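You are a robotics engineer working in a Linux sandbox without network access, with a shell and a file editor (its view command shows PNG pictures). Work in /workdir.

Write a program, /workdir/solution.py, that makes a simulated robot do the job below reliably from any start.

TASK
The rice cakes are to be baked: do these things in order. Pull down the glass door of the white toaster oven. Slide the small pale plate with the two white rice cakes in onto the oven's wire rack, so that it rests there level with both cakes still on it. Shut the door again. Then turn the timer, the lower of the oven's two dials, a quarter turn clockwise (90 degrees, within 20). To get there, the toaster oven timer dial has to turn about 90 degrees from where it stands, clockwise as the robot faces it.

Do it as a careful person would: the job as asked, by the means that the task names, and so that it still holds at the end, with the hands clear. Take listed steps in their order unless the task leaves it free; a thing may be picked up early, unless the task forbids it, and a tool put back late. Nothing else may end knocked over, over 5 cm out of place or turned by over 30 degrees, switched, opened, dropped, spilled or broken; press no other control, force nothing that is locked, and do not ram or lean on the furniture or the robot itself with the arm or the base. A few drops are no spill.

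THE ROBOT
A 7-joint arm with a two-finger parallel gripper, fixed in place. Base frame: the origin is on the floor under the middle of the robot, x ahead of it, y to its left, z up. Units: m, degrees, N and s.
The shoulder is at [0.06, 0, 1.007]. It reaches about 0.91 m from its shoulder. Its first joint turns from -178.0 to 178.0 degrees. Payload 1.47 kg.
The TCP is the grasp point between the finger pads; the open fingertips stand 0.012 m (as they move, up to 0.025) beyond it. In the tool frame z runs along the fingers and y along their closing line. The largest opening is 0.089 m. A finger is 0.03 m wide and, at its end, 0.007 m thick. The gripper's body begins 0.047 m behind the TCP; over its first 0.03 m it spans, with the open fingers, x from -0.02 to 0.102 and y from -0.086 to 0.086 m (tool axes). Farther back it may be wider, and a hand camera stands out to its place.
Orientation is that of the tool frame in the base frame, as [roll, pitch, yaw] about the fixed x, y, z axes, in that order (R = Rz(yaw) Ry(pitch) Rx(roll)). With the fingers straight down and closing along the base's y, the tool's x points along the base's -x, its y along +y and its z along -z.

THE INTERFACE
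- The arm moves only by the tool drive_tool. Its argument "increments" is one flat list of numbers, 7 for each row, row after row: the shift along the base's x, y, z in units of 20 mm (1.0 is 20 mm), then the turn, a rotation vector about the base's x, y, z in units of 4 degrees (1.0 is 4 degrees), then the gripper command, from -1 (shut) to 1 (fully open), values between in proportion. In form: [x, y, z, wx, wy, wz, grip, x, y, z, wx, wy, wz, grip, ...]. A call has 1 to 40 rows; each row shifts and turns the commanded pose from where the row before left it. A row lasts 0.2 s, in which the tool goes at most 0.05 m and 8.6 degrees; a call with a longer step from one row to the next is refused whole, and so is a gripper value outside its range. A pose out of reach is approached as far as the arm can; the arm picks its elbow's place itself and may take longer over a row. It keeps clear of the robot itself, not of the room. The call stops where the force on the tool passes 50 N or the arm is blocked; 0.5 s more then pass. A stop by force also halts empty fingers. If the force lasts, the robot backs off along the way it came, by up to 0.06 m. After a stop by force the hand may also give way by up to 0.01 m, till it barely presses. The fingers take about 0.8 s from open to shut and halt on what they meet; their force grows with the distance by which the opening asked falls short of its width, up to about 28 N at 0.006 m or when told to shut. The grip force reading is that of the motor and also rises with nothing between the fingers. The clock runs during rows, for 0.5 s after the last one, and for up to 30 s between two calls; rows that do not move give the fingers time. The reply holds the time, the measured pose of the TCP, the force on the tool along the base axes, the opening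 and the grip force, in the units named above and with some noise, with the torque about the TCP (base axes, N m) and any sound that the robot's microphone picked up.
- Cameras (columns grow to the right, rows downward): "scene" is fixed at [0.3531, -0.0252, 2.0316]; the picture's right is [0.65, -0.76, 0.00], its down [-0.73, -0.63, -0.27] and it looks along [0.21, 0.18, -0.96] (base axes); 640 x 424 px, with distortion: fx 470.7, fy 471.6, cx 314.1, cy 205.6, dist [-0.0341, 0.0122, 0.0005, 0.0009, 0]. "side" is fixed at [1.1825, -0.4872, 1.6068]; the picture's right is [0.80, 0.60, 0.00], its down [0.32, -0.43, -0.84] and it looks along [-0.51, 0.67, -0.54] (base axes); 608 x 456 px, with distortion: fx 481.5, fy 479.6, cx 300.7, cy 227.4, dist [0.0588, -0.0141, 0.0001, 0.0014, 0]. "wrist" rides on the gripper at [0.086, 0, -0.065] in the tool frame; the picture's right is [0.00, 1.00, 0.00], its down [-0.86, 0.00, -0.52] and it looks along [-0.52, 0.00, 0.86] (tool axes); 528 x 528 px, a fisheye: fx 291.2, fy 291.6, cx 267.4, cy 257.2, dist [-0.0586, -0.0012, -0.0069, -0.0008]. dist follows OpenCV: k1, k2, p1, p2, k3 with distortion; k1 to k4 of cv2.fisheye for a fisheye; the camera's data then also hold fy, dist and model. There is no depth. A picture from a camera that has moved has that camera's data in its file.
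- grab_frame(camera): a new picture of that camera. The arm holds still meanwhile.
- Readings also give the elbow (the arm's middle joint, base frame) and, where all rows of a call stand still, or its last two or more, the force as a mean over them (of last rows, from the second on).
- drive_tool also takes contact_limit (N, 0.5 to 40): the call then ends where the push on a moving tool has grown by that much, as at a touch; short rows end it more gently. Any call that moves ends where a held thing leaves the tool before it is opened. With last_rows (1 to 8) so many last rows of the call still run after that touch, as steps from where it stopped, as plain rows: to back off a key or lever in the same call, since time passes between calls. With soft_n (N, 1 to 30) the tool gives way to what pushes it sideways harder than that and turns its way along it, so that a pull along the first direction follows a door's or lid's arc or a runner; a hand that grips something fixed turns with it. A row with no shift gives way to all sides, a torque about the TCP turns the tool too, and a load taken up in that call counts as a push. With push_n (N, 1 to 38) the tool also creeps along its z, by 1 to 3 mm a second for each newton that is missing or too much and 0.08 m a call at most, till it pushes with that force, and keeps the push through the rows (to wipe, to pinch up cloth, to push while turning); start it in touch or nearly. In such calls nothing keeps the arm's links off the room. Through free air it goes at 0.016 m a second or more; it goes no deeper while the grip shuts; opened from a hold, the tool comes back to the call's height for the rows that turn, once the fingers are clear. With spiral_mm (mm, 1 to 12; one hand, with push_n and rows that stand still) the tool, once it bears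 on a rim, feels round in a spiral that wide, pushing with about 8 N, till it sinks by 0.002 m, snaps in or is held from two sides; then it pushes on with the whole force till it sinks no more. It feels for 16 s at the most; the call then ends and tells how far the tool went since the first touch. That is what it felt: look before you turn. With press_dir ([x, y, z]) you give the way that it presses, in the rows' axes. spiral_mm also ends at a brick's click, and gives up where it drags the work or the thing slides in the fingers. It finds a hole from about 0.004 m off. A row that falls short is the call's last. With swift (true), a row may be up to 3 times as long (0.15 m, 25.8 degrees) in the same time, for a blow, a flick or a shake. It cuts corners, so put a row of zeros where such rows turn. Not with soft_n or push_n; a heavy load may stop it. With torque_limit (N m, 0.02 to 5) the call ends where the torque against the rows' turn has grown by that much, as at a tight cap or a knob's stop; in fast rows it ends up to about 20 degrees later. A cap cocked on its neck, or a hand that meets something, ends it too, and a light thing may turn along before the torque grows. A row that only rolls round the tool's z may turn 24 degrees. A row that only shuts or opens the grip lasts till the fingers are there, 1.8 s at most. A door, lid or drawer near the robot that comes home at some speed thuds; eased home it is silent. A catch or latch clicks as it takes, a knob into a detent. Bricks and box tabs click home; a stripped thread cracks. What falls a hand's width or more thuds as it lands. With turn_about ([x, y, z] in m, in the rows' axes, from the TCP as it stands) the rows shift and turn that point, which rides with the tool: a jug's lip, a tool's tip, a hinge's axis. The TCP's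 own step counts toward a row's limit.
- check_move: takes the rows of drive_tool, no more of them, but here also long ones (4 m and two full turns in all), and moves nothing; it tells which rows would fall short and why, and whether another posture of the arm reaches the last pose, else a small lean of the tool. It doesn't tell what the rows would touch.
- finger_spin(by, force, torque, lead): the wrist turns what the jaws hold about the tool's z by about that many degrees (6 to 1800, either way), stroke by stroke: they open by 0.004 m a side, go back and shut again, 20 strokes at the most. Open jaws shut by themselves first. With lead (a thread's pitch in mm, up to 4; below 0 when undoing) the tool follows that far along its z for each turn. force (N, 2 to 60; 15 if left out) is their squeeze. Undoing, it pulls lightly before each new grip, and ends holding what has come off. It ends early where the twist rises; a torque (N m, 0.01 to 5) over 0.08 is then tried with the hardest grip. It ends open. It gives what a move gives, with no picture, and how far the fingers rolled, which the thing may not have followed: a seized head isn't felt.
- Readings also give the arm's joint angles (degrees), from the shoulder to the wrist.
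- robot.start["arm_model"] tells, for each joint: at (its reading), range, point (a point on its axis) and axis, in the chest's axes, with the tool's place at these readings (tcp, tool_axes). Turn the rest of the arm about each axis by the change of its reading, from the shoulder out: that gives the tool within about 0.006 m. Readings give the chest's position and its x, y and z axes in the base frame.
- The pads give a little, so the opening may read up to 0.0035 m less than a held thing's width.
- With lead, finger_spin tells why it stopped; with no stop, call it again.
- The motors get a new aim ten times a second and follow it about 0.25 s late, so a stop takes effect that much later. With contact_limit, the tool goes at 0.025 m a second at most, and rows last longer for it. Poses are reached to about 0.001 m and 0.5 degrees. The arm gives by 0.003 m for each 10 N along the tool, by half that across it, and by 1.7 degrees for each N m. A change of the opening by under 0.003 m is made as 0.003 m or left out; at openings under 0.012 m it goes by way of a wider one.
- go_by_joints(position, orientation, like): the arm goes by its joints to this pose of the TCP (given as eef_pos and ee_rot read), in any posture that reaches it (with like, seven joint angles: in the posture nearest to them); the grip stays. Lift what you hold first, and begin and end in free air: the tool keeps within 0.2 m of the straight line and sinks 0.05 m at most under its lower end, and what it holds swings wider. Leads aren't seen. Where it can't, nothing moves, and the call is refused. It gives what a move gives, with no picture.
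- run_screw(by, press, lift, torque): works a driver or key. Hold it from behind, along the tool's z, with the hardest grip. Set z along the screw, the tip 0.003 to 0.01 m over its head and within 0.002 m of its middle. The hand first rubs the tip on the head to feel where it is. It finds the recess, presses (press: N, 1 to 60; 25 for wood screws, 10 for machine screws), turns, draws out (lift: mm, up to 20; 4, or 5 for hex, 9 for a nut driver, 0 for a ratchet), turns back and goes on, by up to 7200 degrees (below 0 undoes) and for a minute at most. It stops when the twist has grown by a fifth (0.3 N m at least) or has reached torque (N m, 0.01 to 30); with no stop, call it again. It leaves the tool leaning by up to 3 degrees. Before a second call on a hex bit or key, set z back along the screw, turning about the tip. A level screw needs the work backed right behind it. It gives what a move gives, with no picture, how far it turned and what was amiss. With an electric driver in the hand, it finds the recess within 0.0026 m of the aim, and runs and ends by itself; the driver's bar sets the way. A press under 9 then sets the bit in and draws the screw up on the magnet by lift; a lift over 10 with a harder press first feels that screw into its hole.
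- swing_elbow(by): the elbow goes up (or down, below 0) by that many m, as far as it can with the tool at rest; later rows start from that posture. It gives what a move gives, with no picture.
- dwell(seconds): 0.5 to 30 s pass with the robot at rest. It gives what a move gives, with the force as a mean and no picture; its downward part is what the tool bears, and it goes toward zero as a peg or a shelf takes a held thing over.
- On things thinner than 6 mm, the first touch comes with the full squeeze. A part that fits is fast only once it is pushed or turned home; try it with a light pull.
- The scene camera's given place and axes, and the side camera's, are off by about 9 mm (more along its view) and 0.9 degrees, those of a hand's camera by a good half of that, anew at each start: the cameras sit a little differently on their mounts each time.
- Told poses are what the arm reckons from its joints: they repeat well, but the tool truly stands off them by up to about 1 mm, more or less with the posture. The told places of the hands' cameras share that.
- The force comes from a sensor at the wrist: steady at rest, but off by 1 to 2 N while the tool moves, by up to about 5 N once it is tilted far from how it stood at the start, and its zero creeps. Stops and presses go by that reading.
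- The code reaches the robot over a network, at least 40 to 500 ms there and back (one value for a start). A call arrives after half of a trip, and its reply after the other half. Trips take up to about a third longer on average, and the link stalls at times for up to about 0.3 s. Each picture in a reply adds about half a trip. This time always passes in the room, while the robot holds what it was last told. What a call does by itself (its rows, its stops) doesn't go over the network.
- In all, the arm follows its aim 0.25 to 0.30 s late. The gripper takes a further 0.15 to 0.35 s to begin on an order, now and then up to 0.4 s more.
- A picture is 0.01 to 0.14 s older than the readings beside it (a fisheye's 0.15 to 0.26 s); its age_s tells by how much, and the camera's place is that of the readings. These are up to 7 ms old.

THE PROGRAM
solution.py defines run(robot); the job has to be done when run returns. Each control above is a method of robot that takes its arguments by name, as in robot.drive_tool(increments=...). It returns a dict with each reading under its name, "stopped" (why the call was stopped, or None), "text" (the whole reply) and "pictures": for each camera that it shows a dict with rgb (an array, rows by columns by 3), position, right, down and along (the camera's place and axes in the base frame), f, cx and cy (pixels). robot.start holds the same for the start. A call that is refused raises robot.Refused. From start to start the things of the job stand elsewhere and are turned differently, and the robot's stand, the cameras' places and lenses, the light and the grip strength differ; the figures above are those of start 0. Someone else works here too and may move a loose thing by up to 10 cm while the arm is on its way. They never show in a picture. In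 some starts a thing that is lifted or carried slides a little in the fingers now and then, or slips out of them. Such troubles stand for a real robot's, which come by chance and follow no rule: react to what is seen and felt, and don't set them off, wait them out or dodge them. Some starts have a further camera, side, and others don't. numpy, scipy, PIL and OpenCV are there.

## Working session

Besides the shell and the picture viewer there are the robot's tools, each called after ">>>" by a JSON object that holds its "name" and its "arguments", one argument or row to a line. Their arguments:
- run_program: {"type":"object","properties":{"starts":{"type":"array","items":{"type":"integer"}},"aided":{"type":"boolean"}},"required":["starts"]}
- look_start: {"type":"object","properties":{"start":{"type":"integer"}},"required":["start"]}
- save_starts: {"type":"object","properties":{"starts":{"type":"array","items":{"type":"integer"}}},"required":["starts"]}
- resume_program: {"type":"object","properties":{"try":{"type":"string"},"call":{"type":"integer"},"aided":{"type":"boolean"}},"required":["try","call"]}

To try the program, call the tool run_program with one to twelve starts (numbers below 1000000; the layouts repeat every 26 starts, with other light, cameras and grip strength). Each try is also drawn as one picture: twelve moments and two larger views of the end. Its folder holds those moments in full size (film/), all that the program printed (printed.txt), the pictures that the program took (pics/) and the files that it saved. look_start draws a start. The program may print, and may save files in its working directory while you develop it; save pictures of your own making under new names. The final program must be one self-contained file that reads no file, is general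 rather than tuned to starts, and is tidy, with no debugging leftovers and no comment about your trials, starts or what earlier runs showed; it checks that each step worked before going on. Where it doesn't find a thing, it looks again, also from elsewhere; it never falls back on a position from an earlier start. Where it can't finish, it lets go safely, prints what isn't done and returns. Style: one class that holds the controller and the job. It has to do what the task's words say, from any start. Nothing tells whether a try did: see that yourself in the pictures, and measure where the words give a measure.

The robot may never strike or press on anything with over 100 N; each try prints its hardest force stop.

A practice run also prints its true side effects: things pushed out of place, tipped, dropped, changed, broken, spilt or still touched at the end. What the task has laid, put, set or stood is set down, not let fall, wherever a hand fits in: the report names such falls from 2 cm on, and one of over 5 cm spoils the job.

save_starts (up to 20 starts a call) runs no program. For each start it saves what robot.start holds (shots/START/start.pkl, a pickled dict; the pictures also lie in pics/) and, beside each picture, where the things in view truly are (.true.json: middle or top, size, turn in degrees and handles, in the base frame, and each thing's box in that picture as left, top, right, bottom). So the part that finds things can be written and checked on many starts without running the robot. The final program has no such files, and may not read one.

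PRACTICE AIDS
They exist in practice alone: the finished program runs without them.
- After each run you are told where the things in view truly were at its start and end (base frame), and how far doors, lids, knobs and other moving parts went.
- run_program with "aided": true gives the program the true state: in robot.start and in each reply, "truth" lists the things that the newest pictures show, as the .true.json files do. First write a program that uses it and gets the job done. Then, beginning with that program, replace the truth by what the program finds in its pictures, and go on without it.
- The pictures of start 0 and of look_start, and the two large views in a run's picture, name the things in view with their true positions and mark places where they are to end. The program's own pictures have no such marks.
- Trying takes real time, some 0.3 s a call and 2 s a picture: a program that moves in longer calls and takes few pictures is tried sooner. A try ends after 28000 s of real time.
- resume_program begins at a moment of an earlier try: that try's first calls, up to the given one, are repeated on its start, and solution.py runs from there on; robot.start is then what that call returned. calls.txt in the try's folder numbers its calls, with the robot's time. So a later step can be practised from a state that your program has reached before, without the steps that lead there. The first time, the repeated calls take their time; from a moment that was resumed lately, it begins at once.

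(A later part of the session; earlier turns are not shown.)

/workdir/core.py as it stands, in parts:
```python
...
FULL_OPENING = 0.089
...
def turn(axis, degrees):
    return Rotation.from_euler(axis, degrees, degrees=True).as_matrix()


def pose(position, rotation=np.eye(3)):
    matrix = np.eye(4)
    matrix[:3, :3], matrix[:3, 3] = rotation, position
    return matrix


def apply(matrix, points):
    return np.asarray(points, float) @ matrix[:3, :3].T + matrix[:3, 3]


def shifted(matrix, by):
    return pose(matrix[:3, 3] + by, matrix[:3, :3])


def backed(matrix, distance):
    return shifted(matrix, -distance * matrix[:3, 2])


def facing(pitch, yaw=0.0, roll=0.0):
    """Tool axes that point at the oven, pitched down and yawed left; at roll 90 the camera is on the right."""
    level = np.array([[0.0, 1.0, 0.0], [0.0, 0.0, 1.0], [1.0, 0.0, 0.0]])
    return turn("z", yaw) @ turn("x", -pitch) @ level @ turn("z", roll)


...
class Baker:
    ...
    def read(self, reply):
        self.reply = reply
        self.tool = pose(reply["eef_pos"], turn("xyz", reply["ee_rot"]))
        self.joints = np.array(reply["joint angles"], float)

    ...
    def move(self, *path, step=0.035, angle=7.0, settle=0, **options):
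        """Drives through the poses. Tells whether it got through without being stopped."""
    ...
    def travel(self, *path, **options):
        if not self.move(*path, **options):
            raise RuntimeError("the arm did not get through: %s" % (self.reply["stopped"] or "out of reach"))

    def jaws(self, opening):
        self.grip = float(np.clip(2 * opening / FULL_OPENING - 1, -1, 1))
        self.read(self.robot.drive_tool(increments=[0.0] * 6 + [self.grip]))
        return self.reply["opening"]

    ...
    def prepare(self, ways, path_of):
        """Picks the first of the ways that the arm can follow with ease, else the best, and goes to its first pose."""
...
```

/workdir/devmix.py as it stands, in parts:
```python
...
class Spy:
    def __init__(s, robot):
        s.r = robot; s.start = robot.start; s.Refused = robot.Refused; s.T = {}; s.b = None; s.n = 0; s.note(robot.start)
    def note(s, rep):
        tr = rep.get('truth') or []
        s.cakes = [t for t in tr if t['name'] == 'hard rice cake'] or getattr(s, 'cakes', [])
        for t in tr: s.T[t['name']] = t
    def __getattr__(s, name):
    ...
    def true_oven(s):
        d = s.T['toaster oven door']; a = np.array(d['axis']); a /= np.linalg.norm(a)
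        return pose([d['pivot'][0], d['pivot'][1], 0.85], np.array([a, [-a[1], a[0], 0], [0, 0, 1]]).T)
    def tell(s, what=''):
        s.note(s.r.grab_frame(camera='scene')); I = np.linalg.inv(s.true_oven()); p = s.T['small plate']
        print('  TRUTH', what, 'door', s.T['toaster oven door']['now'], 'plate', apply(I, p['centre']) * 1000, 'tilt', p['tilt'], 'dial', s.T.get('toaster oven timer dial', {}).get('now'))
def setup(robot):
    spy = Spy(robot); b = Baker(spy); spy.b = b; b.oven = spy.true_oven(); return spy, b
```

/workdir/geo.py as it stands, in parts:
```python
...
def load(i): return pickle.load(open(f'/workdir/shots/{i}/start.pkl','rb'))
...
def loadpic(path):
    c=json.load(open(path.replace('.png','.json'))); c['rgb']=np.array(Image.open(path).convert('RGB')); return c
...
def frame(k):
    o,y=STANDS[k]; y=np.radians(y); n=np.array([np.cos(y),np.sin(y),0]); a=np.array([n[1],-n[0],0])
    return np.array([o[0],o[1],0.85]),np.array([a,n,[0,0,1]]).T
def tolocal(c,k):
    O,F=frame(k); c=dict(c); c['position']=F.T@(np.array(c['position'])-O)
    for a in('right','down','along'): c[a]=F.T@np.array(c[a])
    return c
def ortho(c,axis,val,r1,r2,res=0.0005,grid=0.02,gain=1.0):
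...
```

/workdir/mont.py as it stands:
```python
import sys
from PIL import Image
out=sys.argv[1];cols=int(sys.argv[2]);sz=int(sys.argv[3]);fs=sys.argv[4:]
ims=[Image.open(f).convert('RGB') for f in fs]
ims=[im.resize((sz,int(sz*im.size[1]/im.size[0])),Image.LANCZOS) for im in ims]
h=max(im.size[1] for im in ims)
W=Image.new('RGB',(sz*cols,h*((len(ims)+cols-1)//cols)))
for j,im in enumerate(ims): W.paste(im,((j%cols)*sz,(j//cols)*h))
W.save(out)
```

View /workdir/pics/m1.png

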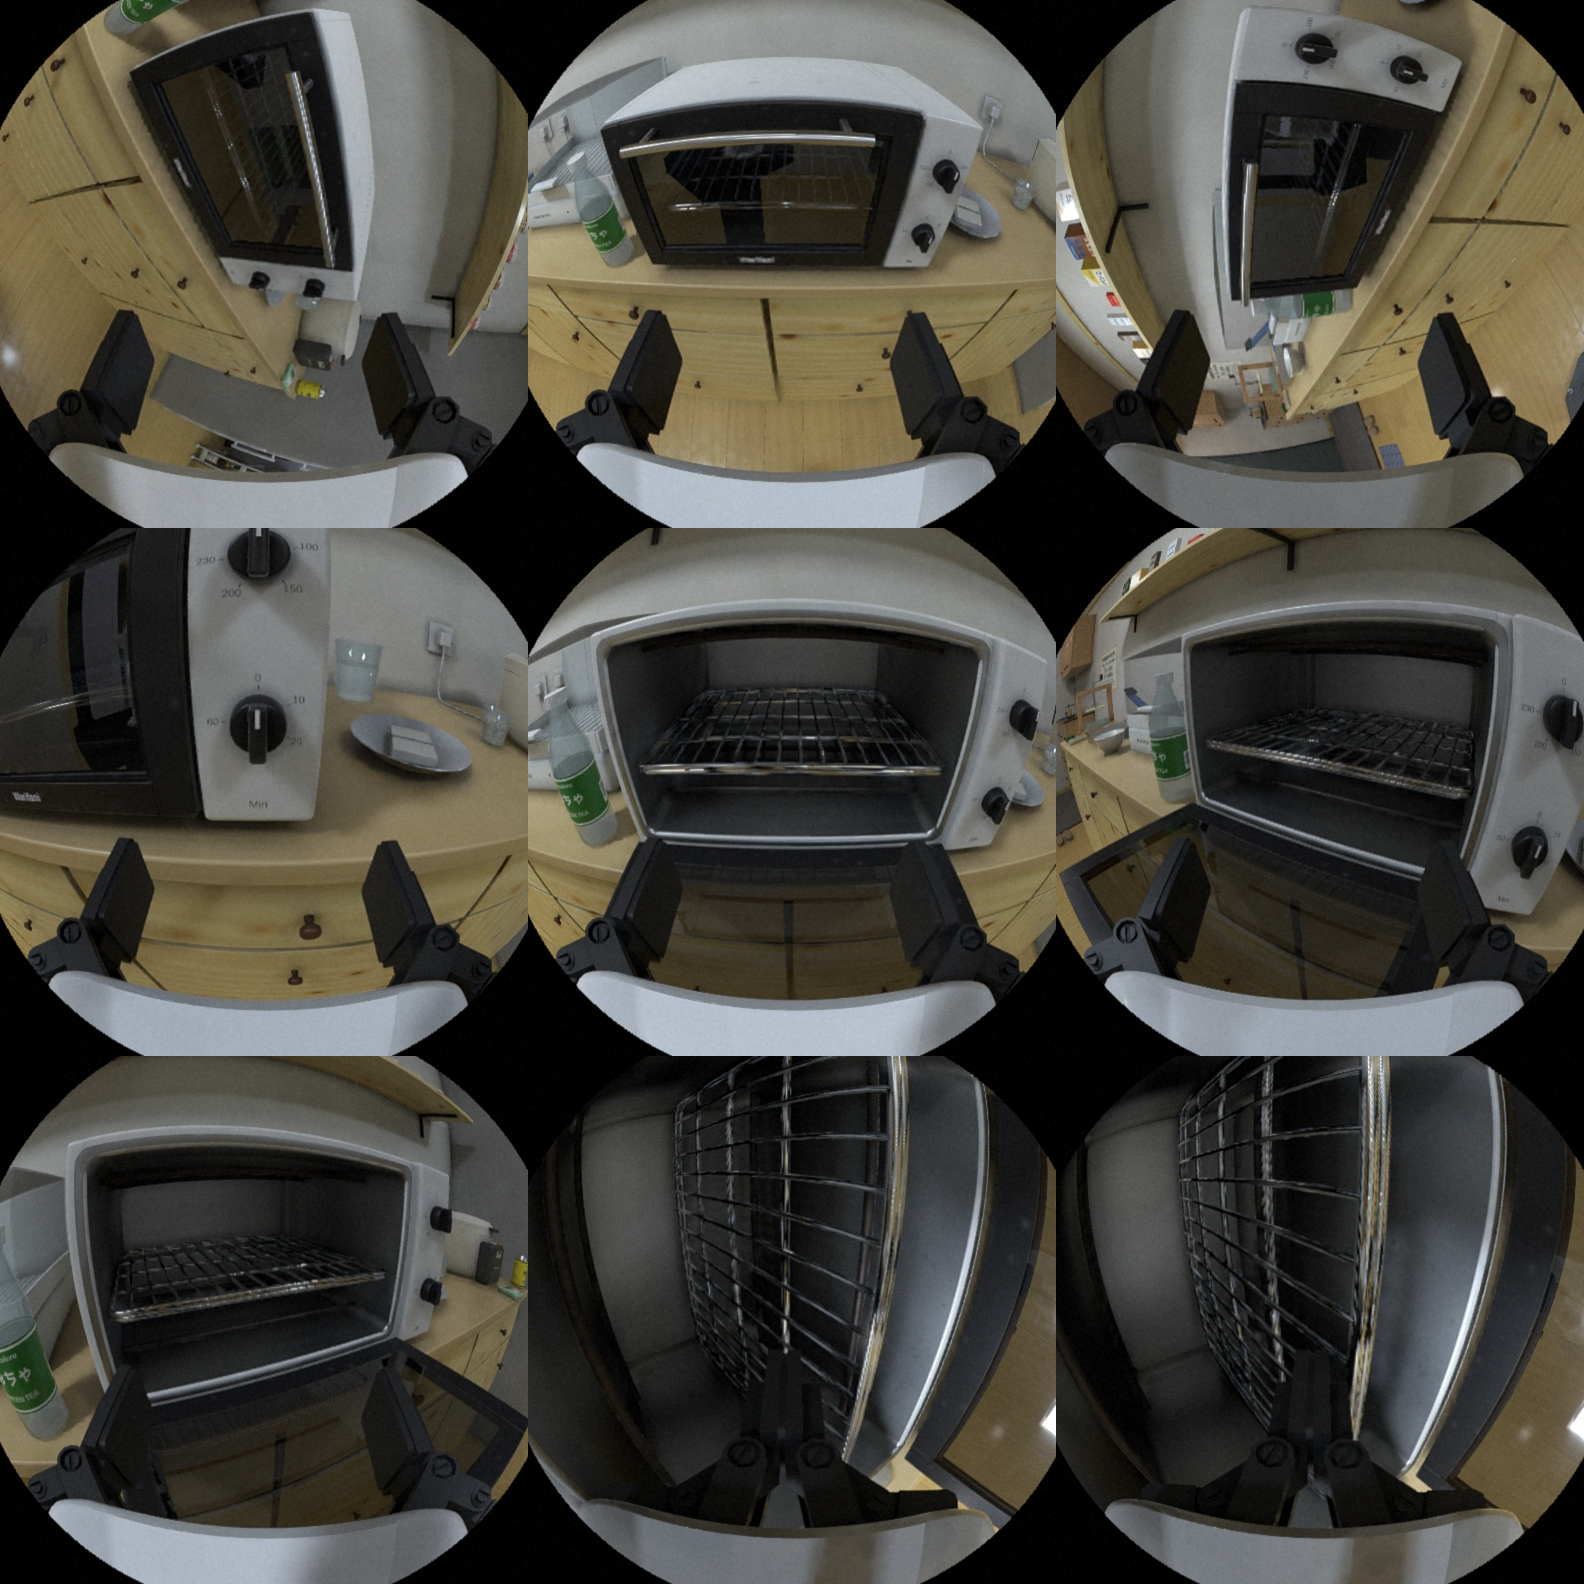

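```bash
cd /workdir; cat > t4.py <<'E'
from geo import *
P='runs/007_start0/pics/'
ims=[]
for n in ('060','066','077'):
    c=tolocal(loadpic(P+n+'_wrist.png'),'A')
    ims.append(ortho(c,1,0.004,(-0.24,0.24),(0,0.28),res=0.0005,gain=1.6))
W=Image.new('RGB',(960,560*3))
for i,m in enumerate(ims): W.paste(m,(0,560*i))
W.save('pics/m2.png')
E
python t4.py
```

```text
(no output)
```

View /workdir/pics/m2.png

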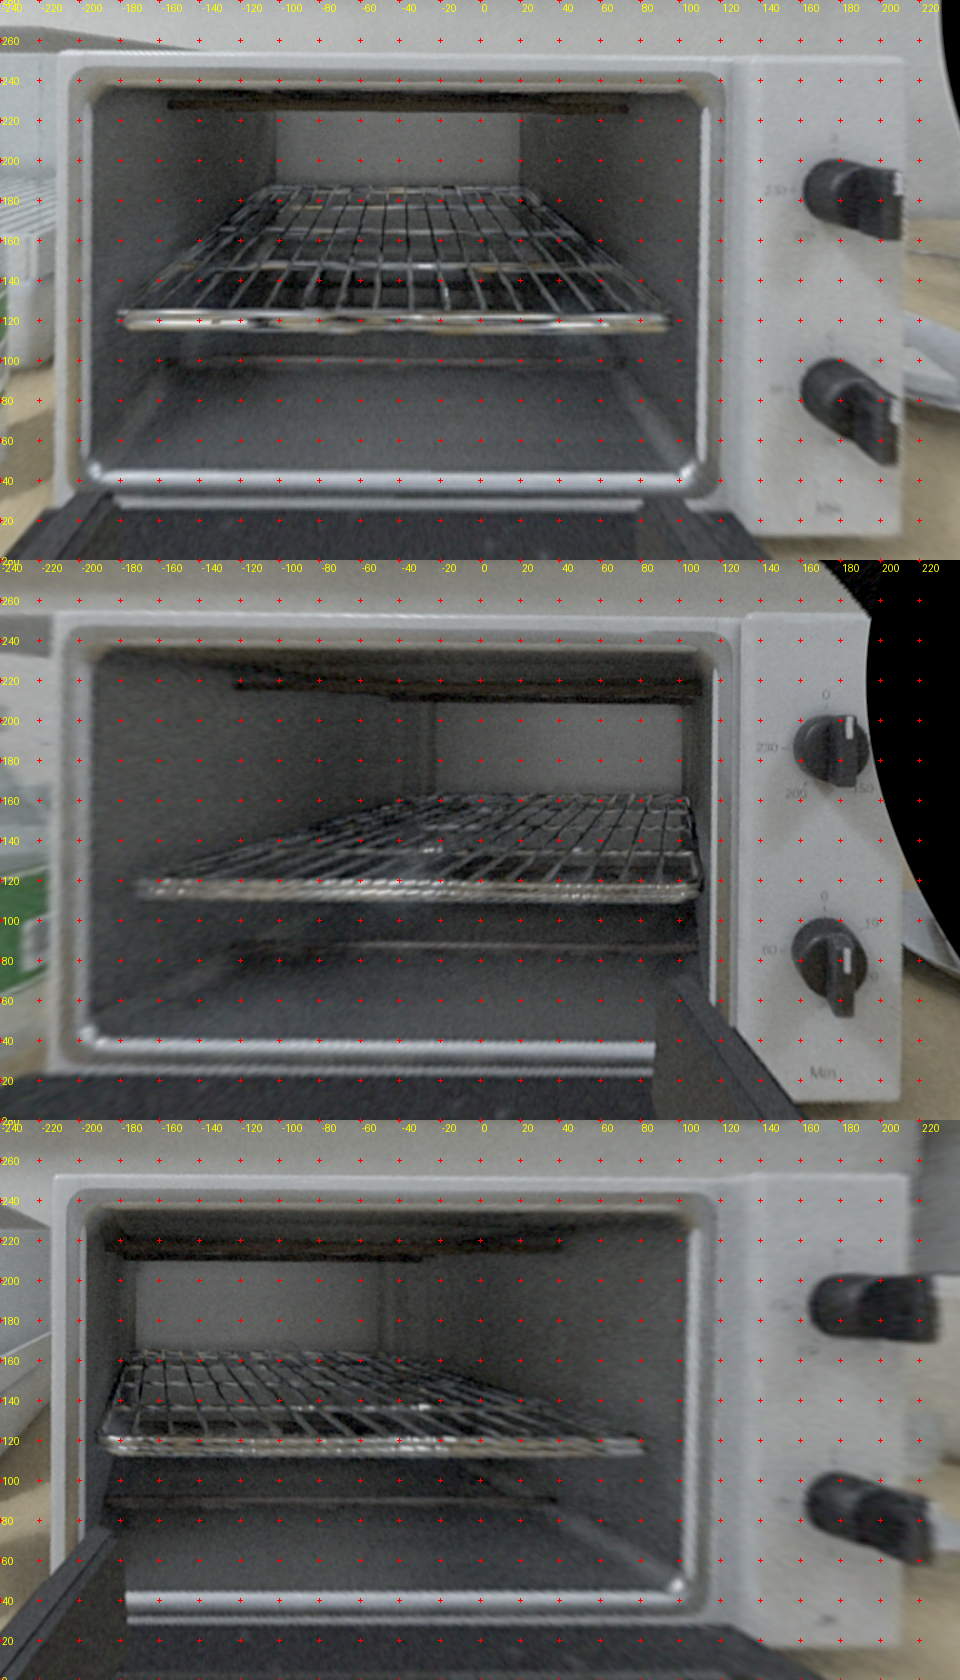

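```bash
cd /workdir; cat > t4.py <<'E'
from geo import *
import glob
S={**{i:'A' for i in (0,1,2,3,5,7,10,11,15,19)},4:'B',9:'B',**{i:'C' for i in (6,13,14,17)},**{i:'D' for i in (8,12,16,18)}}
for i in range(20):
    O,F=frame(S[i]); T={}
    for f in glob.glob(f'shots/{i}/pics/*.true.json'):
        d=json.load(open(f)); d=d if isinstance(d,list) else d.get('things',d)
        for t in d: T.setdefault(t['name'],t)
    p=T.get('small plate')
    print(i,S[i],len(glob.glob(f'shots/{i}/pics/*.png')),np.round(F.T@(np.array(p['centre'])-O),3) if p else None, [(k[:12],np.round(F.T@(np.array(t.get('centre',t.get('top')))-O),2).tolist()[:2]) for k,t in T.items() if not k.startswith(('toaster','small plate','hard rice')) and ('centre' in t or 'top' in t)])
print(json.dumps(T['small plate'])); print(json.dumps(T['hard rice cake'])); print([json.dumps(t) for k,t in T.items() if k.startswith('toaster') or 'rack' in k])
E
python t4.py; cat runs/007_start6/printed.txt | cut -c1-200 | sed -n 1,200p | grep -v go_by
```

```text
0 A 3 [0.362 0.146 0.012] [('bottle cap', [-0.3, 0.03]), ('empty tea bo', [-0.3, 0.03])]
1 A 3 [0.401 0.132 0.012] []
2 A 3 [0.334 0.1   0.012] []
3 A 3 [0.293 0.083 0.012] [('bottle cap', [-0.3, 0.03])]
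4 B 3 [0.299 0.14  0.012] []
5 A 3 [0.398 0.062 0.012] []
6 C 3 [0.291 0.095 0.012] [('bottle cap', [-0.3, 0.03])]
7 A 3 [0.397 0.064 0.012] [('bottle cap', [-0.3, 0.03]), ('empty tea bo', [-0.3, 0.03])]
8 D 3 [0.446 0.083 0.012] []
9 B 3 [0.298 0.125 0.012] []
10 A 3 [0.402 0.048 0.012] []
11 A 3 [0.424 0.069 0.012] []
12 D 3 [0.356 0.074 0.012] []
13 C 3 [0.395 0.13  0.012] []
14 C 3 [0.394 0.136 0.012] []
15 A 3 [0.332 0.135 0.012] []
16 D 3 [0.305 0.135 0.012] []
17 C 3 [0.352 0.077 0.012] []
18 D 3 [0.441 0.081 0.012] []
19 A 3 [0.306 0.071 0.012] [('bottle cap', [-0.3, 0.03])]
{"name": "small plate", "centre": [0.859, 0.143, 0.862], "size": [0.165, 0.167, 0.024], "yaw": 85.0, "tilt": 0, "foot_top_z": [0.85, 0.874], "box": [198, 356, 235, 394]}
   PLAN 90 0.74 2 [  72.8   23.1   45.9   87.7  -66.7  121.1 -153.7]
4 run:dwell t=4.4 L=[-199.4 -159.1  261.1] F=[-0.4  1.2 -3.2] T=[ 17. -41. -21.] o=88.8 q=[73, 23, 45, 88, -66, 121, -154] mean force: [0.43, 1.04, -3.31]
   PLAN -45 1.0 3 [ -41.5   77.2  153.5  164.6   87.1  -73.9 -135.6]
12 run:dwell t=14.2 L=[  43.3 -213.2  242.9] F=[ 0.2 -4.  -3.1] T=[ 69.3   9.9 -18. ] o=88.8 q=[-43, 76, 154, 164, 88, -73, -136] mean force: [-2.71, -3.09, -2.98]
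   PLAN 90 0.95 1 [-50.3  98.5 155.9 167.2  93.3 -72.2 -36.3]
18 run:dwell t=20.0 L=[ 100.8 -231.2  228.6] F=[ 0.3 -4.2 -3. ] T=[ 65.8  13.4 -20. ] o=88.8 q=[-58, 95, 156, 167, 96, -64, -37] mean force: [-2.89, -3.15, -3.01]
   PLAN 0 0.84 1 [-80.7  93.3  72.  155.8 158.   31.7  95.8]
24 run:dwell t=26.6 L=[170.6 -98.5  61.8] F=[-0.6 -3.5 -4.5] T=[ 74.2  -2.1 -18. ] o=88.8 q=[-81, 93, 72, 156, 158, 31, 96] mean force: [-2.82, -2.22, -4.48]
   PLAN (-1, 38, -90) 0.39 20 [  11.8   58.6  131.8  122.4 -103.5  130.3   -2.4]
33 open_door:drive t=45.4 L=[-125.3 -149.3  340.3] F=[ 0.6 -1.8 -3.3] T=[ 58.  -14.1  12. ] o=34.0 q=[8, 55, 132, 122, -100, 126, -2] mean force: [-0.95, -1.67, -3.42]
34 open_door:drive t=46.8 L=[-115.5  -75.   245.7] F=[ 0.6 -1.5 -3.7] T=[ 59.4 -15.6  11. ] o=34.0 q=[5, 62, 118, 128, -111, 116, 1] 
35 open_door:drive t=48.0 L=[-104.8  -50.2  231.8] F=[ 0.6 -1.8 -3.4] T=[ 57.3 -13.4  13. ] o=34.0 q=[3, 63, 115, 128, -114, 112, 0] 
36 open_door:drive t=49.5 L=[-104.7  -50.3  231.5] F=[ 0.7 -2.3 -3.3] T=[ 55.9 -16.3  13. ] o=11.5 q=[3, 63, 115, 128, -114, 112, 0] mean force: [-1.03, -1.87, -3.21]
37 open_door:drive t=53.1 L=[-104.9 -136.1  192.4] F=[-0.1 -1.6 -1.8] T=[ 75. -17.  12.] o=11.5 q=[2, 64, 119, 141, -106, 120, 12] 
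38 open_door:drive t=54.3 L=[-104.7 -136.6  191.6] F=[ 0.4 -1.6 -3.3] T=[ 55.2 -15.6   9. ] o=20.4 q=[2, 64, 119, 141, -106, 120, 12] mean force: [-0.83, -1.67, -2.6]
39 open_door:drive t=57.5 L=[-106.  -183.2  139.5] F=[-0.1 -1.2 -4.6] T=[ 51.6 -27.6   5. ] o=20.4 q=[18, 56, 106, 141, -98, 132, 34] mean force: [-0.7, -0.91, -4.35]
40 open_door:drive t=60.3 L=[-106.6 -206.8   87.9] F=[-0.6 -0.8 -5.1] T=[ 55.9 -40.3  -1. ] o=20.4 q=[34, 54, 88, 139, -95, 138, 55] mean force: [-0.75, -0.13, -5.07]
41 open_door:drive t=63.1 L=[-107.1 -217.    32.6] F=[-1.3 -0.3 -5.9] T=[ 58.7 -41.7  -5. ] o=20.4 q=[47, 58, 72, 137, -97, 142, 72] mean force: [-0.78, 0.07, -5.49]
42 open_door:drive t=65.6 L=[-106.8 -216.2   -0.9] F=[-0.7 -0.3 -5.4] T=[ 62.9 -48.8  -9. ] o=20.4 q=[54, 64, 63, 133, -100, 145, 81] mean force: [-0.69, 0.17, -5.35]
43 open_door:drive t=67.6 L=[-107.2 -213.4  -17.5] F=[-0.6 -0.5 -4.9] T=[ 60.8 -48.1 -10. ] o=20.4 q=[56, 66, 60, 131, -101, 145, 84] mean force: [-0.92, 0.24, -5.12]
44 open_door:drive t=68.8 L=[-107.2 -213.4  -17.5] F=[-0.9 -0.4 -5. ] T=[ 63.6 -48.1 -14. ] o=28.3 q=[56, 66, 60, 131, -101, 145, 84] mean force: [-0.96, 0.23, -5.03]
46 open_door:drive t=70.6 L=[-125.9 -265.7  -17.4] F=[-0.8 -0.8 -5. ] T=[ 62.2 -48.1  -8. ] o=28.3 q=[63, 71, 63, 128, -92, 151, 92] 
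47 open_door:drive t=73.3 L=[-125.5 -170.2  270.4] F=[ 0.  -0.4 -4.1] T=[ 52.3 -39.6  -1. ] o=28.3 q=[24, 52, 113, 124, -101, 143, 20] 
  TRUTH  door 88.0 plate [290.6  95.5  12. ] tilt 0 dial 0.0
48 run:drive t=75.1 L=[-125.5 -170.3  270. ] F=[ 0.  -0.4 -4.1] T=[ 50.9 -39.6   0. ] o=88.8 q=[24, 51, 113, 124, -101, 143, 20] mean force: [-0.32, -0.35, -4.06]
   PLAN 0 0.97 1 [ -77.1   32.3  152.3  169.3 -141.6   62.7  144.5]
53 run:dwell t=81.5 L=[ -39.4 -140.4  150.9] F=[-0.3 -3.5 -4.3] T=[ 72.1  -1.4 -11. ] o=88.8 q=[-71, 35, 146, 170, -142, 65, 141] mean force: [-2.66, -2.38, -4.31]
   PLAN 90 0.86 4 [ -99.2   48.8  151.4  165.7 -155.4   24.3 -136.3]
63 run:dwell t=94.6 L=[   3.9 -153.9  181.2] F=[ 0.2 -3.9 -3.5] T=[ 67.2   7.8 -13. ] o=88.8 q=[-97, 50, 149, 166, -155, 25, -138] mean force: [-2.59, -2.9, -3.53]
   PLAN -45 0.74 3 [  -1.4   66.6   94.6  165.1 -154.2  127.4   72.3]
71 run:dwell t=104.5 L=[ -87.8 -148.7  139.6] F=[-0.4 -2.8 -4.5] T=[ 70.  -17.7  -4. ] o=88.8 q=[-1, 64, 96, 165, -151, 126, 75] mean force: [-2.15, -1.62, -4.65]
   PLAN 45 -0.25 5 [  10.6   55.2   69.   146.8 -167.7  119.8  175. ]
   PLAN 45 -0.25 5 [  10.6   55.2   69.   146.8 -167.7  119.8  175. ]
   PLAN 45 -0.25 5 [  10.6   55.2   69.   146.8 -167.7  119.8  175. ]
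   PLAN 45 -0.25 5 [  10.6   55.2   69.   146.8 -167.7  119.8  175. ]
73 run:drive t=109.9 L=[ -87.8 -148.7  139.7] F=[-0.4 -2.8 -4.6] T=[ 70.7 -17.   -3. ] o=0.0 q=[-1, 64, 96, 165, -151, 126, 75] mean force: [-2.11, -1.64, -4.65]
   PLAN (0, -90) 0.64 2 [ -13.1  101.1  130.7  151.8 -115.3  112.7  -18.7]
78 run:drive t=120.7 L=[-39.7  15.2 160.6] F=[ 1.1 -2.8 -2.3] T=[56.6  8.5  8. ] o=0.0 q=[-16, 88, 111, 132, -123, 86, -21] 
80 run:drive t=124.9 L=[-40.   15.5 132.7] F=[ 1.  -2.7 -1.7] T=[55.9  9.2  8. ] o=0.0 q=[-17, 90, 108, 134, -126, 85, -20] stopped in row 17: the force on the tool changed by as much as was asked; th
83 run:drive t=125.9 L=[-40.5  14.9 160.3] F=[ 1.1 -2.8 -2.3] T=[59.4  9.9  8. ] o=0.0 q=[-16, 87, 111, 132, -123, 86, -21] 
84 run:drive t=127.3 L=[-40.2  14.6 162.9] F=[ 0.8 -2.8 -3.8] T=[57.3  6.4  6. ] o=0.0 q=[-16, 87, 111, 132, -122, 86, -21] stopped in row 4: the force on the tool changed by as much as was asked; the
86 run:drive t=129.3 L=[ -39.6 -120.8  200.2] F=[ 0.9 -2.6 -2. ] T=[53.   9.2  8. ] o=0.0 q=[-24, 87, 129, 151, -106, 97, -14] Traceback (most recent call last):
  File "/workdir/t4.py", line 11, in <module>
    print(json.dumps(T['small plate'])); print(json.dumps(T['hard rice cake'])); print([json.dumps(t) for k,t in T.items() if k.startswith('toaster') or 'rack' in k])
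                                                          ~^^^^^^^^^^^^^^^^^^
KeyError: 'hard rice cake'
```

```bash
cd /workdir; sed -n 44,56p runs/007_start0/calls.txt | cut -c1-160; sed -n 52,62p runs/007_start6/calls.txt | cut -c1-160; python - <<'E'
import json,glob
for f in glob.glob('shots/0/pics/*.true.json'):
    for t in json.load(open(f)): print(f[-20:],json.dumps(t))
E
```

```text
44 61.6 s drive_tool
45 63.4 s go_by_joints
46 65.2 s go_by_joints
47 66.8 s go_by_joints
48 66.8 s check_move
49 67.9 s dwell
50 68.0 s grab_frame
51 70.5 s go_by_joints
52 72.7 s go_by_joints
53 72.7 s check_move
54 73.8 s dwell
55 73.9 s grab_frame
56 75.7 s go_by_joints
52 80.2 s go_by_joints
53 80.3 s check_move
54 81.5 s dwell
55 81.5 s grab_frame
56 83.8 s go_by_joints
57 85.4 s go_by_joints
58 86.9 s go_by_joints
59 88.6 s go_by_joints
60 90.1 s go_by_joints
61 91.8 s go_by_joints
62 93.4 s go_by_joints
/000_wrist.true.json "time_s"
/000_wrist.true.json "things"
s/000_side.true.json "time_s"
s/000_side.true.json "things"
/000_scene.true.json "time_s"
/000_scene.true.json "things"
```

```bash
cd /workdir; python - <<'E'
import json,glob
for f in glob.glob('shots/0/pics/*.true.json'):
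    for t in json.load(open(f))['things']: print(f[-20:],json.dumps(t))
E
cat > body.py <<'E'
def rim_pose(foot, yaw, roll, lift=0.0):
    rim = foot + turn("z", yaw) @ [0, -0.083, 0.0225]
    up = turn("z", yaw) @ turn("x", -38) @ [0, 0, 1]
    return backed(pose(rim + lift * up, facing(38, yaw, roll)), 0.0245 - 0.019)
def run(robot):
    spy,b=setup(robot); b.door_is_down=True
    spy.tell(); I=np.linalg.inv(b.oven)
    c=apply(I,spy.T['small plate']['centre'])*[1,1,0]
    def path(way):
        y,yc,roll=way
        g=rim_pose(c,y,roll,0.005)
        return [shifted(backed(g,0.05),[0,0,0.08]),backed(g,0.04),g,rim_pose(c+[0.01,0,0.03],y,roll),
          rim_pose(np.array([c[0]+0.01,-0.14,0.122]),yc,roll),rim_pose(np.array([-0.042,-0.14,0.122]),yc,roll),rim_pose(np.array([-0.042,-0.05,0.122]),0,roll),
          rim_pose(np.array([-0.042,0.11,0.122]),0,roll)]
    way=b.prepare([(y,yc,r) for y in (0,-15,-30) for yc in (0,-20,20) for r in (90,)],path); P=path(way)
    b.jaws(0.02)
    b.travel(P[1]); spy.grab_frame(camera='wrist')
    b.move(P[2],step=0.005,contact_limit=4); spy.grab_frame(camera='wrist'); spy.grab_frame(camera='side')
    b.jaws(0); spy.tell('shut'); spy.grab_frame(camera='wrist')
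    b.move(P[3],step=0.005,settle=3); spy.tell('lifted'); spy.grab_frame(camera='wrist'); spy.grab_frame(camera='side')
    b.move(*P[4:7],step=0.02,settle=3); spy.tell('front'); spy.grab_frame(camera='wrist'); spy.grab_frame(camera='side')
    b.move(P[7],step=0.005,contact_limit=4); spy.tell('in'); spy.grab_frame(camera='wrist'); spy.grab_frame(camera='side')
    for k in range(7):
        b.move(shifted(P[7],[0,0,-0.002*(k+1)]),step=0.002,settle=3); 
    spy.tell('down'); spy.grab_frame(camera='wrist')
E
cat core.py devmix.py body.py > solution.py
```

```text
/000_wrist.true.json {"name": "toaster oven door", "centre": [0.564, 0.336, 0.988], "handles": [[0.531, 0.308, 1.078]], "moves": "turns", "axis": [0.71, -0.71, 0.0], "pivot": [0.592, 0.309, 0.872], "now": -0.0, "shut_open": [0.0, 88.0], "box": [239, 237, 437, 428]}
/000_wrist.true.json {"name": "small plate", "centre": [0.951, 0.156, 0.862], "size": [0.165, 0.167, 0.024], "yaw": -157.0, "tilt": 0, "foot_top_z": [0.85, 0.874], "box": [201, 380, 224, 407]}
/000_wrist.true.json {"name": "toaster oven timer dial", "centre": [0.703, 0.178, 0.94], "handles": [[0.704, 0.179, 0.94]], "moves": "turns", "axis": [0.71, 0.71, 0.0], "pivot": [0.71, 0.185, 0.94], "now": 0.0, "shut_open": [0.0, 270.0], "box": [222, 355, 238, 373]}
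/000_wrist.true.json {"name": "bottle cap", "centre": [0.403, 0.545, 1.045], "size": [0.032, 0.032, 0.016], "yaw": -45.0, "tilt": 0, "foot_top_z": [1.037, 1.053], "box": [464, 260, 486, 286]}
/000_wrist.true.json {"name": "empty tea bottle", "centre": [0.403, 0.545, 0.95], "size": [0.064, 0.062, 0.2], "yaw": -45.0, "tilt": 0, "foot_top_z": [0.85, 1.05], "box": [407, 199, 475, 276]}
s/000_side.true.json {"name": "toaster oven door", "centre": [0.564, 0.336, 0.988], "handles": [[0.531, 0.308, 1.078]], "moves": "turns", "axis": [0.71, -0.71, 0.0], "pivot": [0.592, 0.309, 0.872], "now": -0.0, "shut_open": [0.0, 88.0], "box": [276, 143, 316, 289]}
s/000_side.true.json {"name": "small plate", "centre": [0.951, 0.156, 0.862], "size": [0.165, 0.167, 0.024], "yaw": -157.0, "tilt": 0, "foot_top_z": [0.85, 0.874], "box": [363, 328, 453, 398]}
s/000_side.true.json {"name": "toaster oven timer dial", "centre": [0.703, 0.178, 0.94], "handles": [[0.704, 0.179, 0.94]], "moves": "turns", "axis": [0.71, 0.71, 0.0], "pivot": [0.71, 0.185, 0.94], "now": 0.0, "shut_open": [0.0, 270.0], "box": [302, 271, 314, 286]}
s/000_side.true.json {"name": "bottle cap", "centre": [0.403, 0.545, 1.045], "size": [0.032, 0.032, 0.016], "yaw": -45.0, "tilt": 0, "foot_top_z": [1.037, 1.053]}
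s/000_side.true.json {"name": "empty tea bottle", "centre": [0.403, 0.545, 0.95], "size": [0.064, 0.062, 0.2], "yaw": -45.0, "tilt": 0, "foot_top_z": [0.85, 1.05], "box": [289, 163, 291, 205]}
/000_scene.true.json {"name": "toaster oven door", "centre": [0.564, 0.336, 0.988], "handles": [[0.531, 0.308, 1.078]], "moves": "turns", "axis": [0.71, -0.71, 0.0], "pivot": [0.592, 0.309, 0.872], "now": -0.0, "shut_open": [0.0, 88.0], "box": [173, 126, 329, 176]}
/000_scene.true.json {"name": "small plate", "centre": [0.951, 0.156, 0.862], "size": [0.165, 0.167, 0.024], "yaw": -157.0, "tilt": 0, "foot_top_z": [0.85, 0.874], "box": [378, 76, 441, 134]}
/000_scene.true.json {"name": "toaster oven timer dial", "centre": [0.703, 0.178, 0.94], "handles": [[0.704, 0.179, 0.94]], "moves": "turns", "axis": [0.71, 0.71, 0.0], "pivot": [0.71, 0.185, 0.94], "now": 0.0, "shut_open": [0.0, 270.0], "box": [339, 153, 352, 166]}
/000_scene.true.json {"name": "bottle cap", "centre": [0.403, 0.545, 1.045], "size": [0.032, 0.032, 0.016], "yaw": -45.0, "tilt": 0, "foot_top_z": [1.037, 1.053], "box": [129, 132, 146, 147]}
/000_scene.true.json {"name": "empty tea bottle", "centre": [0.403, 0.545, 0.95], "size": [0.064, 0.062, 0.2], "yaw": -45.0, "tilt": 0, "foot_top_z": [0.85, 1.05], "box": [134, 137, 176, 179]}
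```

>>> {"name": "resume_program", "arguments": {
  "try": "007_start0",
  "call": 44,
  "aided": true
}}

```text
start 0: the program crashed; ended at 62 s after 0 calls; force stops 0; side effects: none; picture: runs/008_start0/film.png
truly, at the start (base frame, m): toaster oven door middle [0.564, 0.336, 0.988], turned to -0.0 degrees (shut 0.0, open 88.0); small plate middle [0.951, 0.156, 0.862], turned -157.0 degrees; toaster oven timer dial middle [0.703, 0.178, 0.94], turned to 0.0 degrees (shut 0.0, open 270.0); bottle cap middle [0.403, 0.545, 1.045], turned -45.0 degrees; empty tea bottle middle [0.403, 0.545, 0.95], turned -45.0 degrees
truly, at the end (base frame, m): toaster oven door middle [0.482, 0.254, 0.876], turned to 88.0 degrees (shut 0.0, open 88.0); small plate middle [0.951, 0.156, 0.862], turned -157.0 degrees; toaster oven rack top [0.667, 0.445, 0.962], turned -45.0 degrees; toaster oven timer dial middle [0.703, 0.178, 0.94], turned to 0.0 degrees (shut 0.0, open 270.0); toaster oven temperature dial middle [0.703, 0.178, 1.035], turned to 0.0 degrees (shut 0.0, open 270.0); bottle cap middle [0.403, 0.545, 1.045], turned -45.0 degrees; empty tea bottle middle [0.403, 0.545, 0.95], turned -45.0 degrees
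truly, parts that move: toaster oven door turns from 0 (shut) to 88 (open) degrees: -0 at the start, -0 to 88 on the way, 88 at the end; toaster oven timer dial turns from 0 (shut) to 270 (open) degrees: 0 at the start, 0 to 0 on the way, 0 at the end; toaster oven temperature dial turns from 0 (shut) to 270 (open) degrees: 0 at the start, 0 to 0 on the way, 0 at the end; seasoning drawer slides from 0 (shut) to 328 (open) mm: 0 at the start, 0 to 0 on the way, 0 at the end; kitchen timer minute key slides from 0 (shut) to 2 (open) mm: -0 at the start, -0 to -0 on the way, -0 at the end
Traceback (most recent call last):
  File "solution.py", line 392, in run
    spy,b=setup(robot); b.door_is_down=True
          ~~~~~^^^^^^^
  File "solution.py", line 386, in setup
    spy = Spy(robot); b = Baker(spy); spy.b = b; b.oven = spy.true_oven(); return spy, b
                          ~~~~~^^^^^
  File "solution.py", line 112, in __init__
    self.mount = np.linalg.inv(self.tool) @ camera_pose(robot.start["pictures"]["wrist"])
                                                        ~~~~~~~~~~~~~~~~~~~~~~~^^^^^^^^^
KeyError: 'wrist'
```

```bash
cd /workdir; python - <<'E'
s=open('devmix.py').read()
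s=s.replace("s.T = {}; s.b = None; s.n = 0; s.note(robot.start)","""s.T = {}; s.b = None; s.n = 0; s.note(robot.start)
        if 'wrist' not in (s.start.get('pictures') or {}):
            s.start = dict(s.start); s.start['pictures'] = {}
            for cam in ('wrist', 'scene'):
                rep = robot.grab_frame(camera=cam); s.note(rep); s.start['pictures'].update(rep['pictures'])""")
s=s.replace("b.oven = spy.true_oven(); return spy, b","b.oven = spy.true_oven(); b.grip = min(1, 2*robot.start['opening']/FULL_OPENING-1); return spy, b")
open('devmix.py','w').write(s)
E
cat core.py devmix.py body.py > solution.py
```

```text
(no output)
```

>>> {"name": "resume_program", "arguments": {
  "try": "007_start0",
  "call": 44,
  "aided": true
}}

```text
start 0: the program ran to its end; ended at 111 s after 38 calls; force stops 0; side effects: mochi plate is still touched; picture: runs/009_start0/film.png
truly, at the start (base frame, m): toaster oven door middle [0.564, 0.336, 0.988], turned to -0.0 degrees (shut 0.0, open 88.0); small plate middle [0.951, 0.156, 0.862], turned -157.0 degrees; toaster oven timer dial middle [0.703, 0.178, 0.94], turned to 0.0 degrees (shut 0.0, open 270.0); bottle cap middle [0.403, 0.545, 1.045], turned -45.0 degrees; empty tea bottle middle [0.403, 0.545, 0.95], turned -45.0 degrees
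truly, at the end (base frame, m): toaster oven door middle [0.482, 0.254, 0.876], turned to 88.0 degrees (shut 0.0, open 88.0); small plate middle [0.638, 0.413, 0.975], turned -156.0 degrees; toaster oven timer dial middle [0.703, 0.178, 0.94], turned to 0.0 degrees (shut 0.0, open 270.0); hard rice cake middle [0.62, 0.405, 0.975], turned -156.0 degrees; hard rice cake middle [0.662, 0.424, 0.975], turned -156.0 degrees; toaster oven temperature dial middle [0.703, 0.178, 1.035], turned to 0.0 degrees (shut 0.0, open 270.0); bottle cap middle [0.403, 0.545, 1.045], turned -45.0 degrees; empty tea bottle middle [0.403, 0.545, 0.95], turned -45.0 degrees; dish dryer timer middle [0.389, 0.672, 0.888], turned to 0.0 degrees (shut 0.0, open 180.0); cloth drawer middle [0.481, 0.623, 0.718], slid to 0.0 (shut 0.0, open 0.328); seasoning drawer middle [0.849, 0.256, 0.718], slid to 0.0 (shut 0.0, open 0.328)
truly, parts that move: toaster oven door turns from 0 (shut) to 88 (open) degrees: -0 at the start, -0 to 88 on the way, 88 at the end; toaster oven timer dial turns from 0 (shut) to 270 (open) degrees: 0 at the start, 0 to 0 on the way, 0 at the end; toaster oven temperature dial turns from 0 (shut) to 270 (open) degrees: 0 at the start, 0 to 0 on the way, 0 at the end; seasoning drawer slides from 0 (shut) to 328 (open) mm: 0 at the start, 0 to 0 on the way, 0 at the end; kitchen timer minute key slides from 0 (shut) to 2 (open) mm: -0 at the start, -0 to -0 on the way, -0 at the end; rice cooker stop button slides from 0 (shut) to 2 (open) mm: -0 at the start, -0 to -0 on the way, -0 at the end; kitchen timer seconds key slides from 0 (shut) to 2 (open) mm: -0 at the start, -0 to -0 on the way, -0 at the end; lunch box drawer slides from 0 (shut) to 328 (open) mm: 0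 at the start, 0 to 0 on the way, 0 at the end
=88.6 q=[16, 55, -40, 56, 86, 61, 8] 
5 run:drive t=71.1 L=[362.1  22.  140.7] F=[-0.1  0.1  0.1] T=[-2.1 -0.7  1. ] o=20.3 q=[16, 55, -40, 56, 86, 61, 8] mean force: [0.06, 0.11, 0.15]
6 run:drive t=72.5 L=[362.5  29.3  54.5] F=[ 0.1  0.4 -0.3] T=[-0.7  0.7  1. ] o=20.3 q=[15, 61, -35, 57, 89, 55, 1] 
8 run:drive t=74.8 L=[362.   61.2  29.6] F=[-0.4  0.1  0.5] T=[0. 0. 0.] o=20.3 q=[13, 70, -34, 44, 89, 53, 6] 
11 run:drive t=76.7 L=[362.   61.7  30.2] F=[0.4 0.8 1.1] T=[ 29.7  17.  -12. ] o=3.2 q=[13, 70, -34, 44, 89, 53, 6] mean force: [0.55, 0.13, 0.69]
  TRUTH shut door 88.0 plate [362.  145.7  13. ] tilt 0 dial 0.0
13 run:drive t=79.5 L=[371.4  58.2  55.2] F=[-0.1  0.2 -3.6] T=[-26.2  -0.7   0. ] o=3.2 q=[11, 70, -35, 40, 86, 56, 10] mean force: [0.07, 0.15, -3.48]
  TRUTH lifted door 88.0 plate [371.2 142.1  33. ] tilt 4 dial 0.0
16 run:drive t=88.7 L=[ -41.4 -171.8  146.3] F=[-0.1 -0.3 -3.3] T=[-26.9  -1.4  -1. ] o=3.2 q=[48, -29, -11, 156, 74, 3, 7] 
17 run:drive t=91.1 L=[ -41.4 -137.2  147.5] F=[-0.2  0.1 -3.5] T=[-27.6  -0.7  -3. ] o=3.2 q=[55, -21, -17, 148, 81, 1, 1] mean force: [0.15, 0.26, -3.37]
  TRUTH front door 88.0 plate [-41.7 -53.  125. ] tilt 4 dial 0.0
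20 run:drive t=99.3 L=[-40.5  21.3 148.2] F=[-0.1 -0.3 -1.4] T=[-9.2  2.1 -1. ] o=2.8 q=[56, 10, -18, 118, 83, 7, 5] 
  TRUTH in door 88.0 plate [-40.3 105.4 128. ] tilt 3 dial 0.0
23 run:drive t=101.9 L=[-40.5  22.4 146.5] F=[-0.2 -0.9 -0.2] T=[5.7 4.2 0. ] o=2.8 q=[56, 10, -18, 117, 85, 8, 3] mean force: [-0.4, -0.32, -0.86]
24 run:drive t=103.3 L=[-40.8  22.  144.8] F=[ 0.1 -0.4  0.5] T=[ 8.5  5.7 -1. ] o=2.8 q=[56, 10, -18, 117, 87, 7, 2] mean force: [-0.24, -0.15, 0.28]
25 run:drive t=104.7 L=[-40.9  21.8 143.1] F=[-0.1 -1.3  1.7] T=[22.6 12.7 -4. ] o=3.2 q=[56, 10, -18, 117, 88, 8, 0] mean force: [-0.95, -1.08, 1.47]
26 run:drive t=106.1 L=[-40.4  21.8 142.2] F=[ 0.1 -1.4  2.9] T=[27.6 24.7 -1. ] o=3.2 q=[56, 10, -18, 117, 89, 8, -1] mean force: [-0.85, -1.09, 2.83]
27 run:drive t=107.6 L=[-40.3  21.8 141.8] F=[ 0.4 -1.8  4.9] T=[26.9 38.2  7. ] o=3.2 q=[56, 10, -18, 117, 90, 8, -1] mean force: [-1.08, -1.29, 4.8]
28 run:drive t=109.0 L=[-40.2  21.8 141.7] F=[-0.4 -2.3  7.6] T=[26.9 32.5  5. ] o=3.2 q=[56, 10, -18, 117, 91, 8, -2] mean force: [-1.93, -1.54, 7.67]
29 run:drive t=110.4 L=[-40.4  21.8 141.6] F=[ 0.2 -3.   9.9] T=[29.7 36.8  5. ] o=3.2 q=[55, 10, -18, 117, 92, 8, -3] mean force: [-2.03, -2.46, 10.09]
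  TRUTH down door 88.0 plate [-41.  106.1 125. ] tilt 0 dial 0.0
```

```bash
cd /workdir; P=runs/009_start0/pics; ls $P | grep png | tr '\n' ' '; python mont.py pics/m1.png 4 440 $(ls $P/*_wrist.png | tail -8) $(ls $P/*_side.png | tail -4)
```

```text
056_wrist.png 057_scene.png 058_scene.png 066_wrist.png 069_wrist.png 070_side.png 072_scene.png 073_wrist.png 075_scene.png 076_wrist.png 077_side.png 081_scene.png 082_wrist.png 083_side.png 086_scene.png 087_wrist.png 088_side.png 098_scene.png 099_wrist.png 
```

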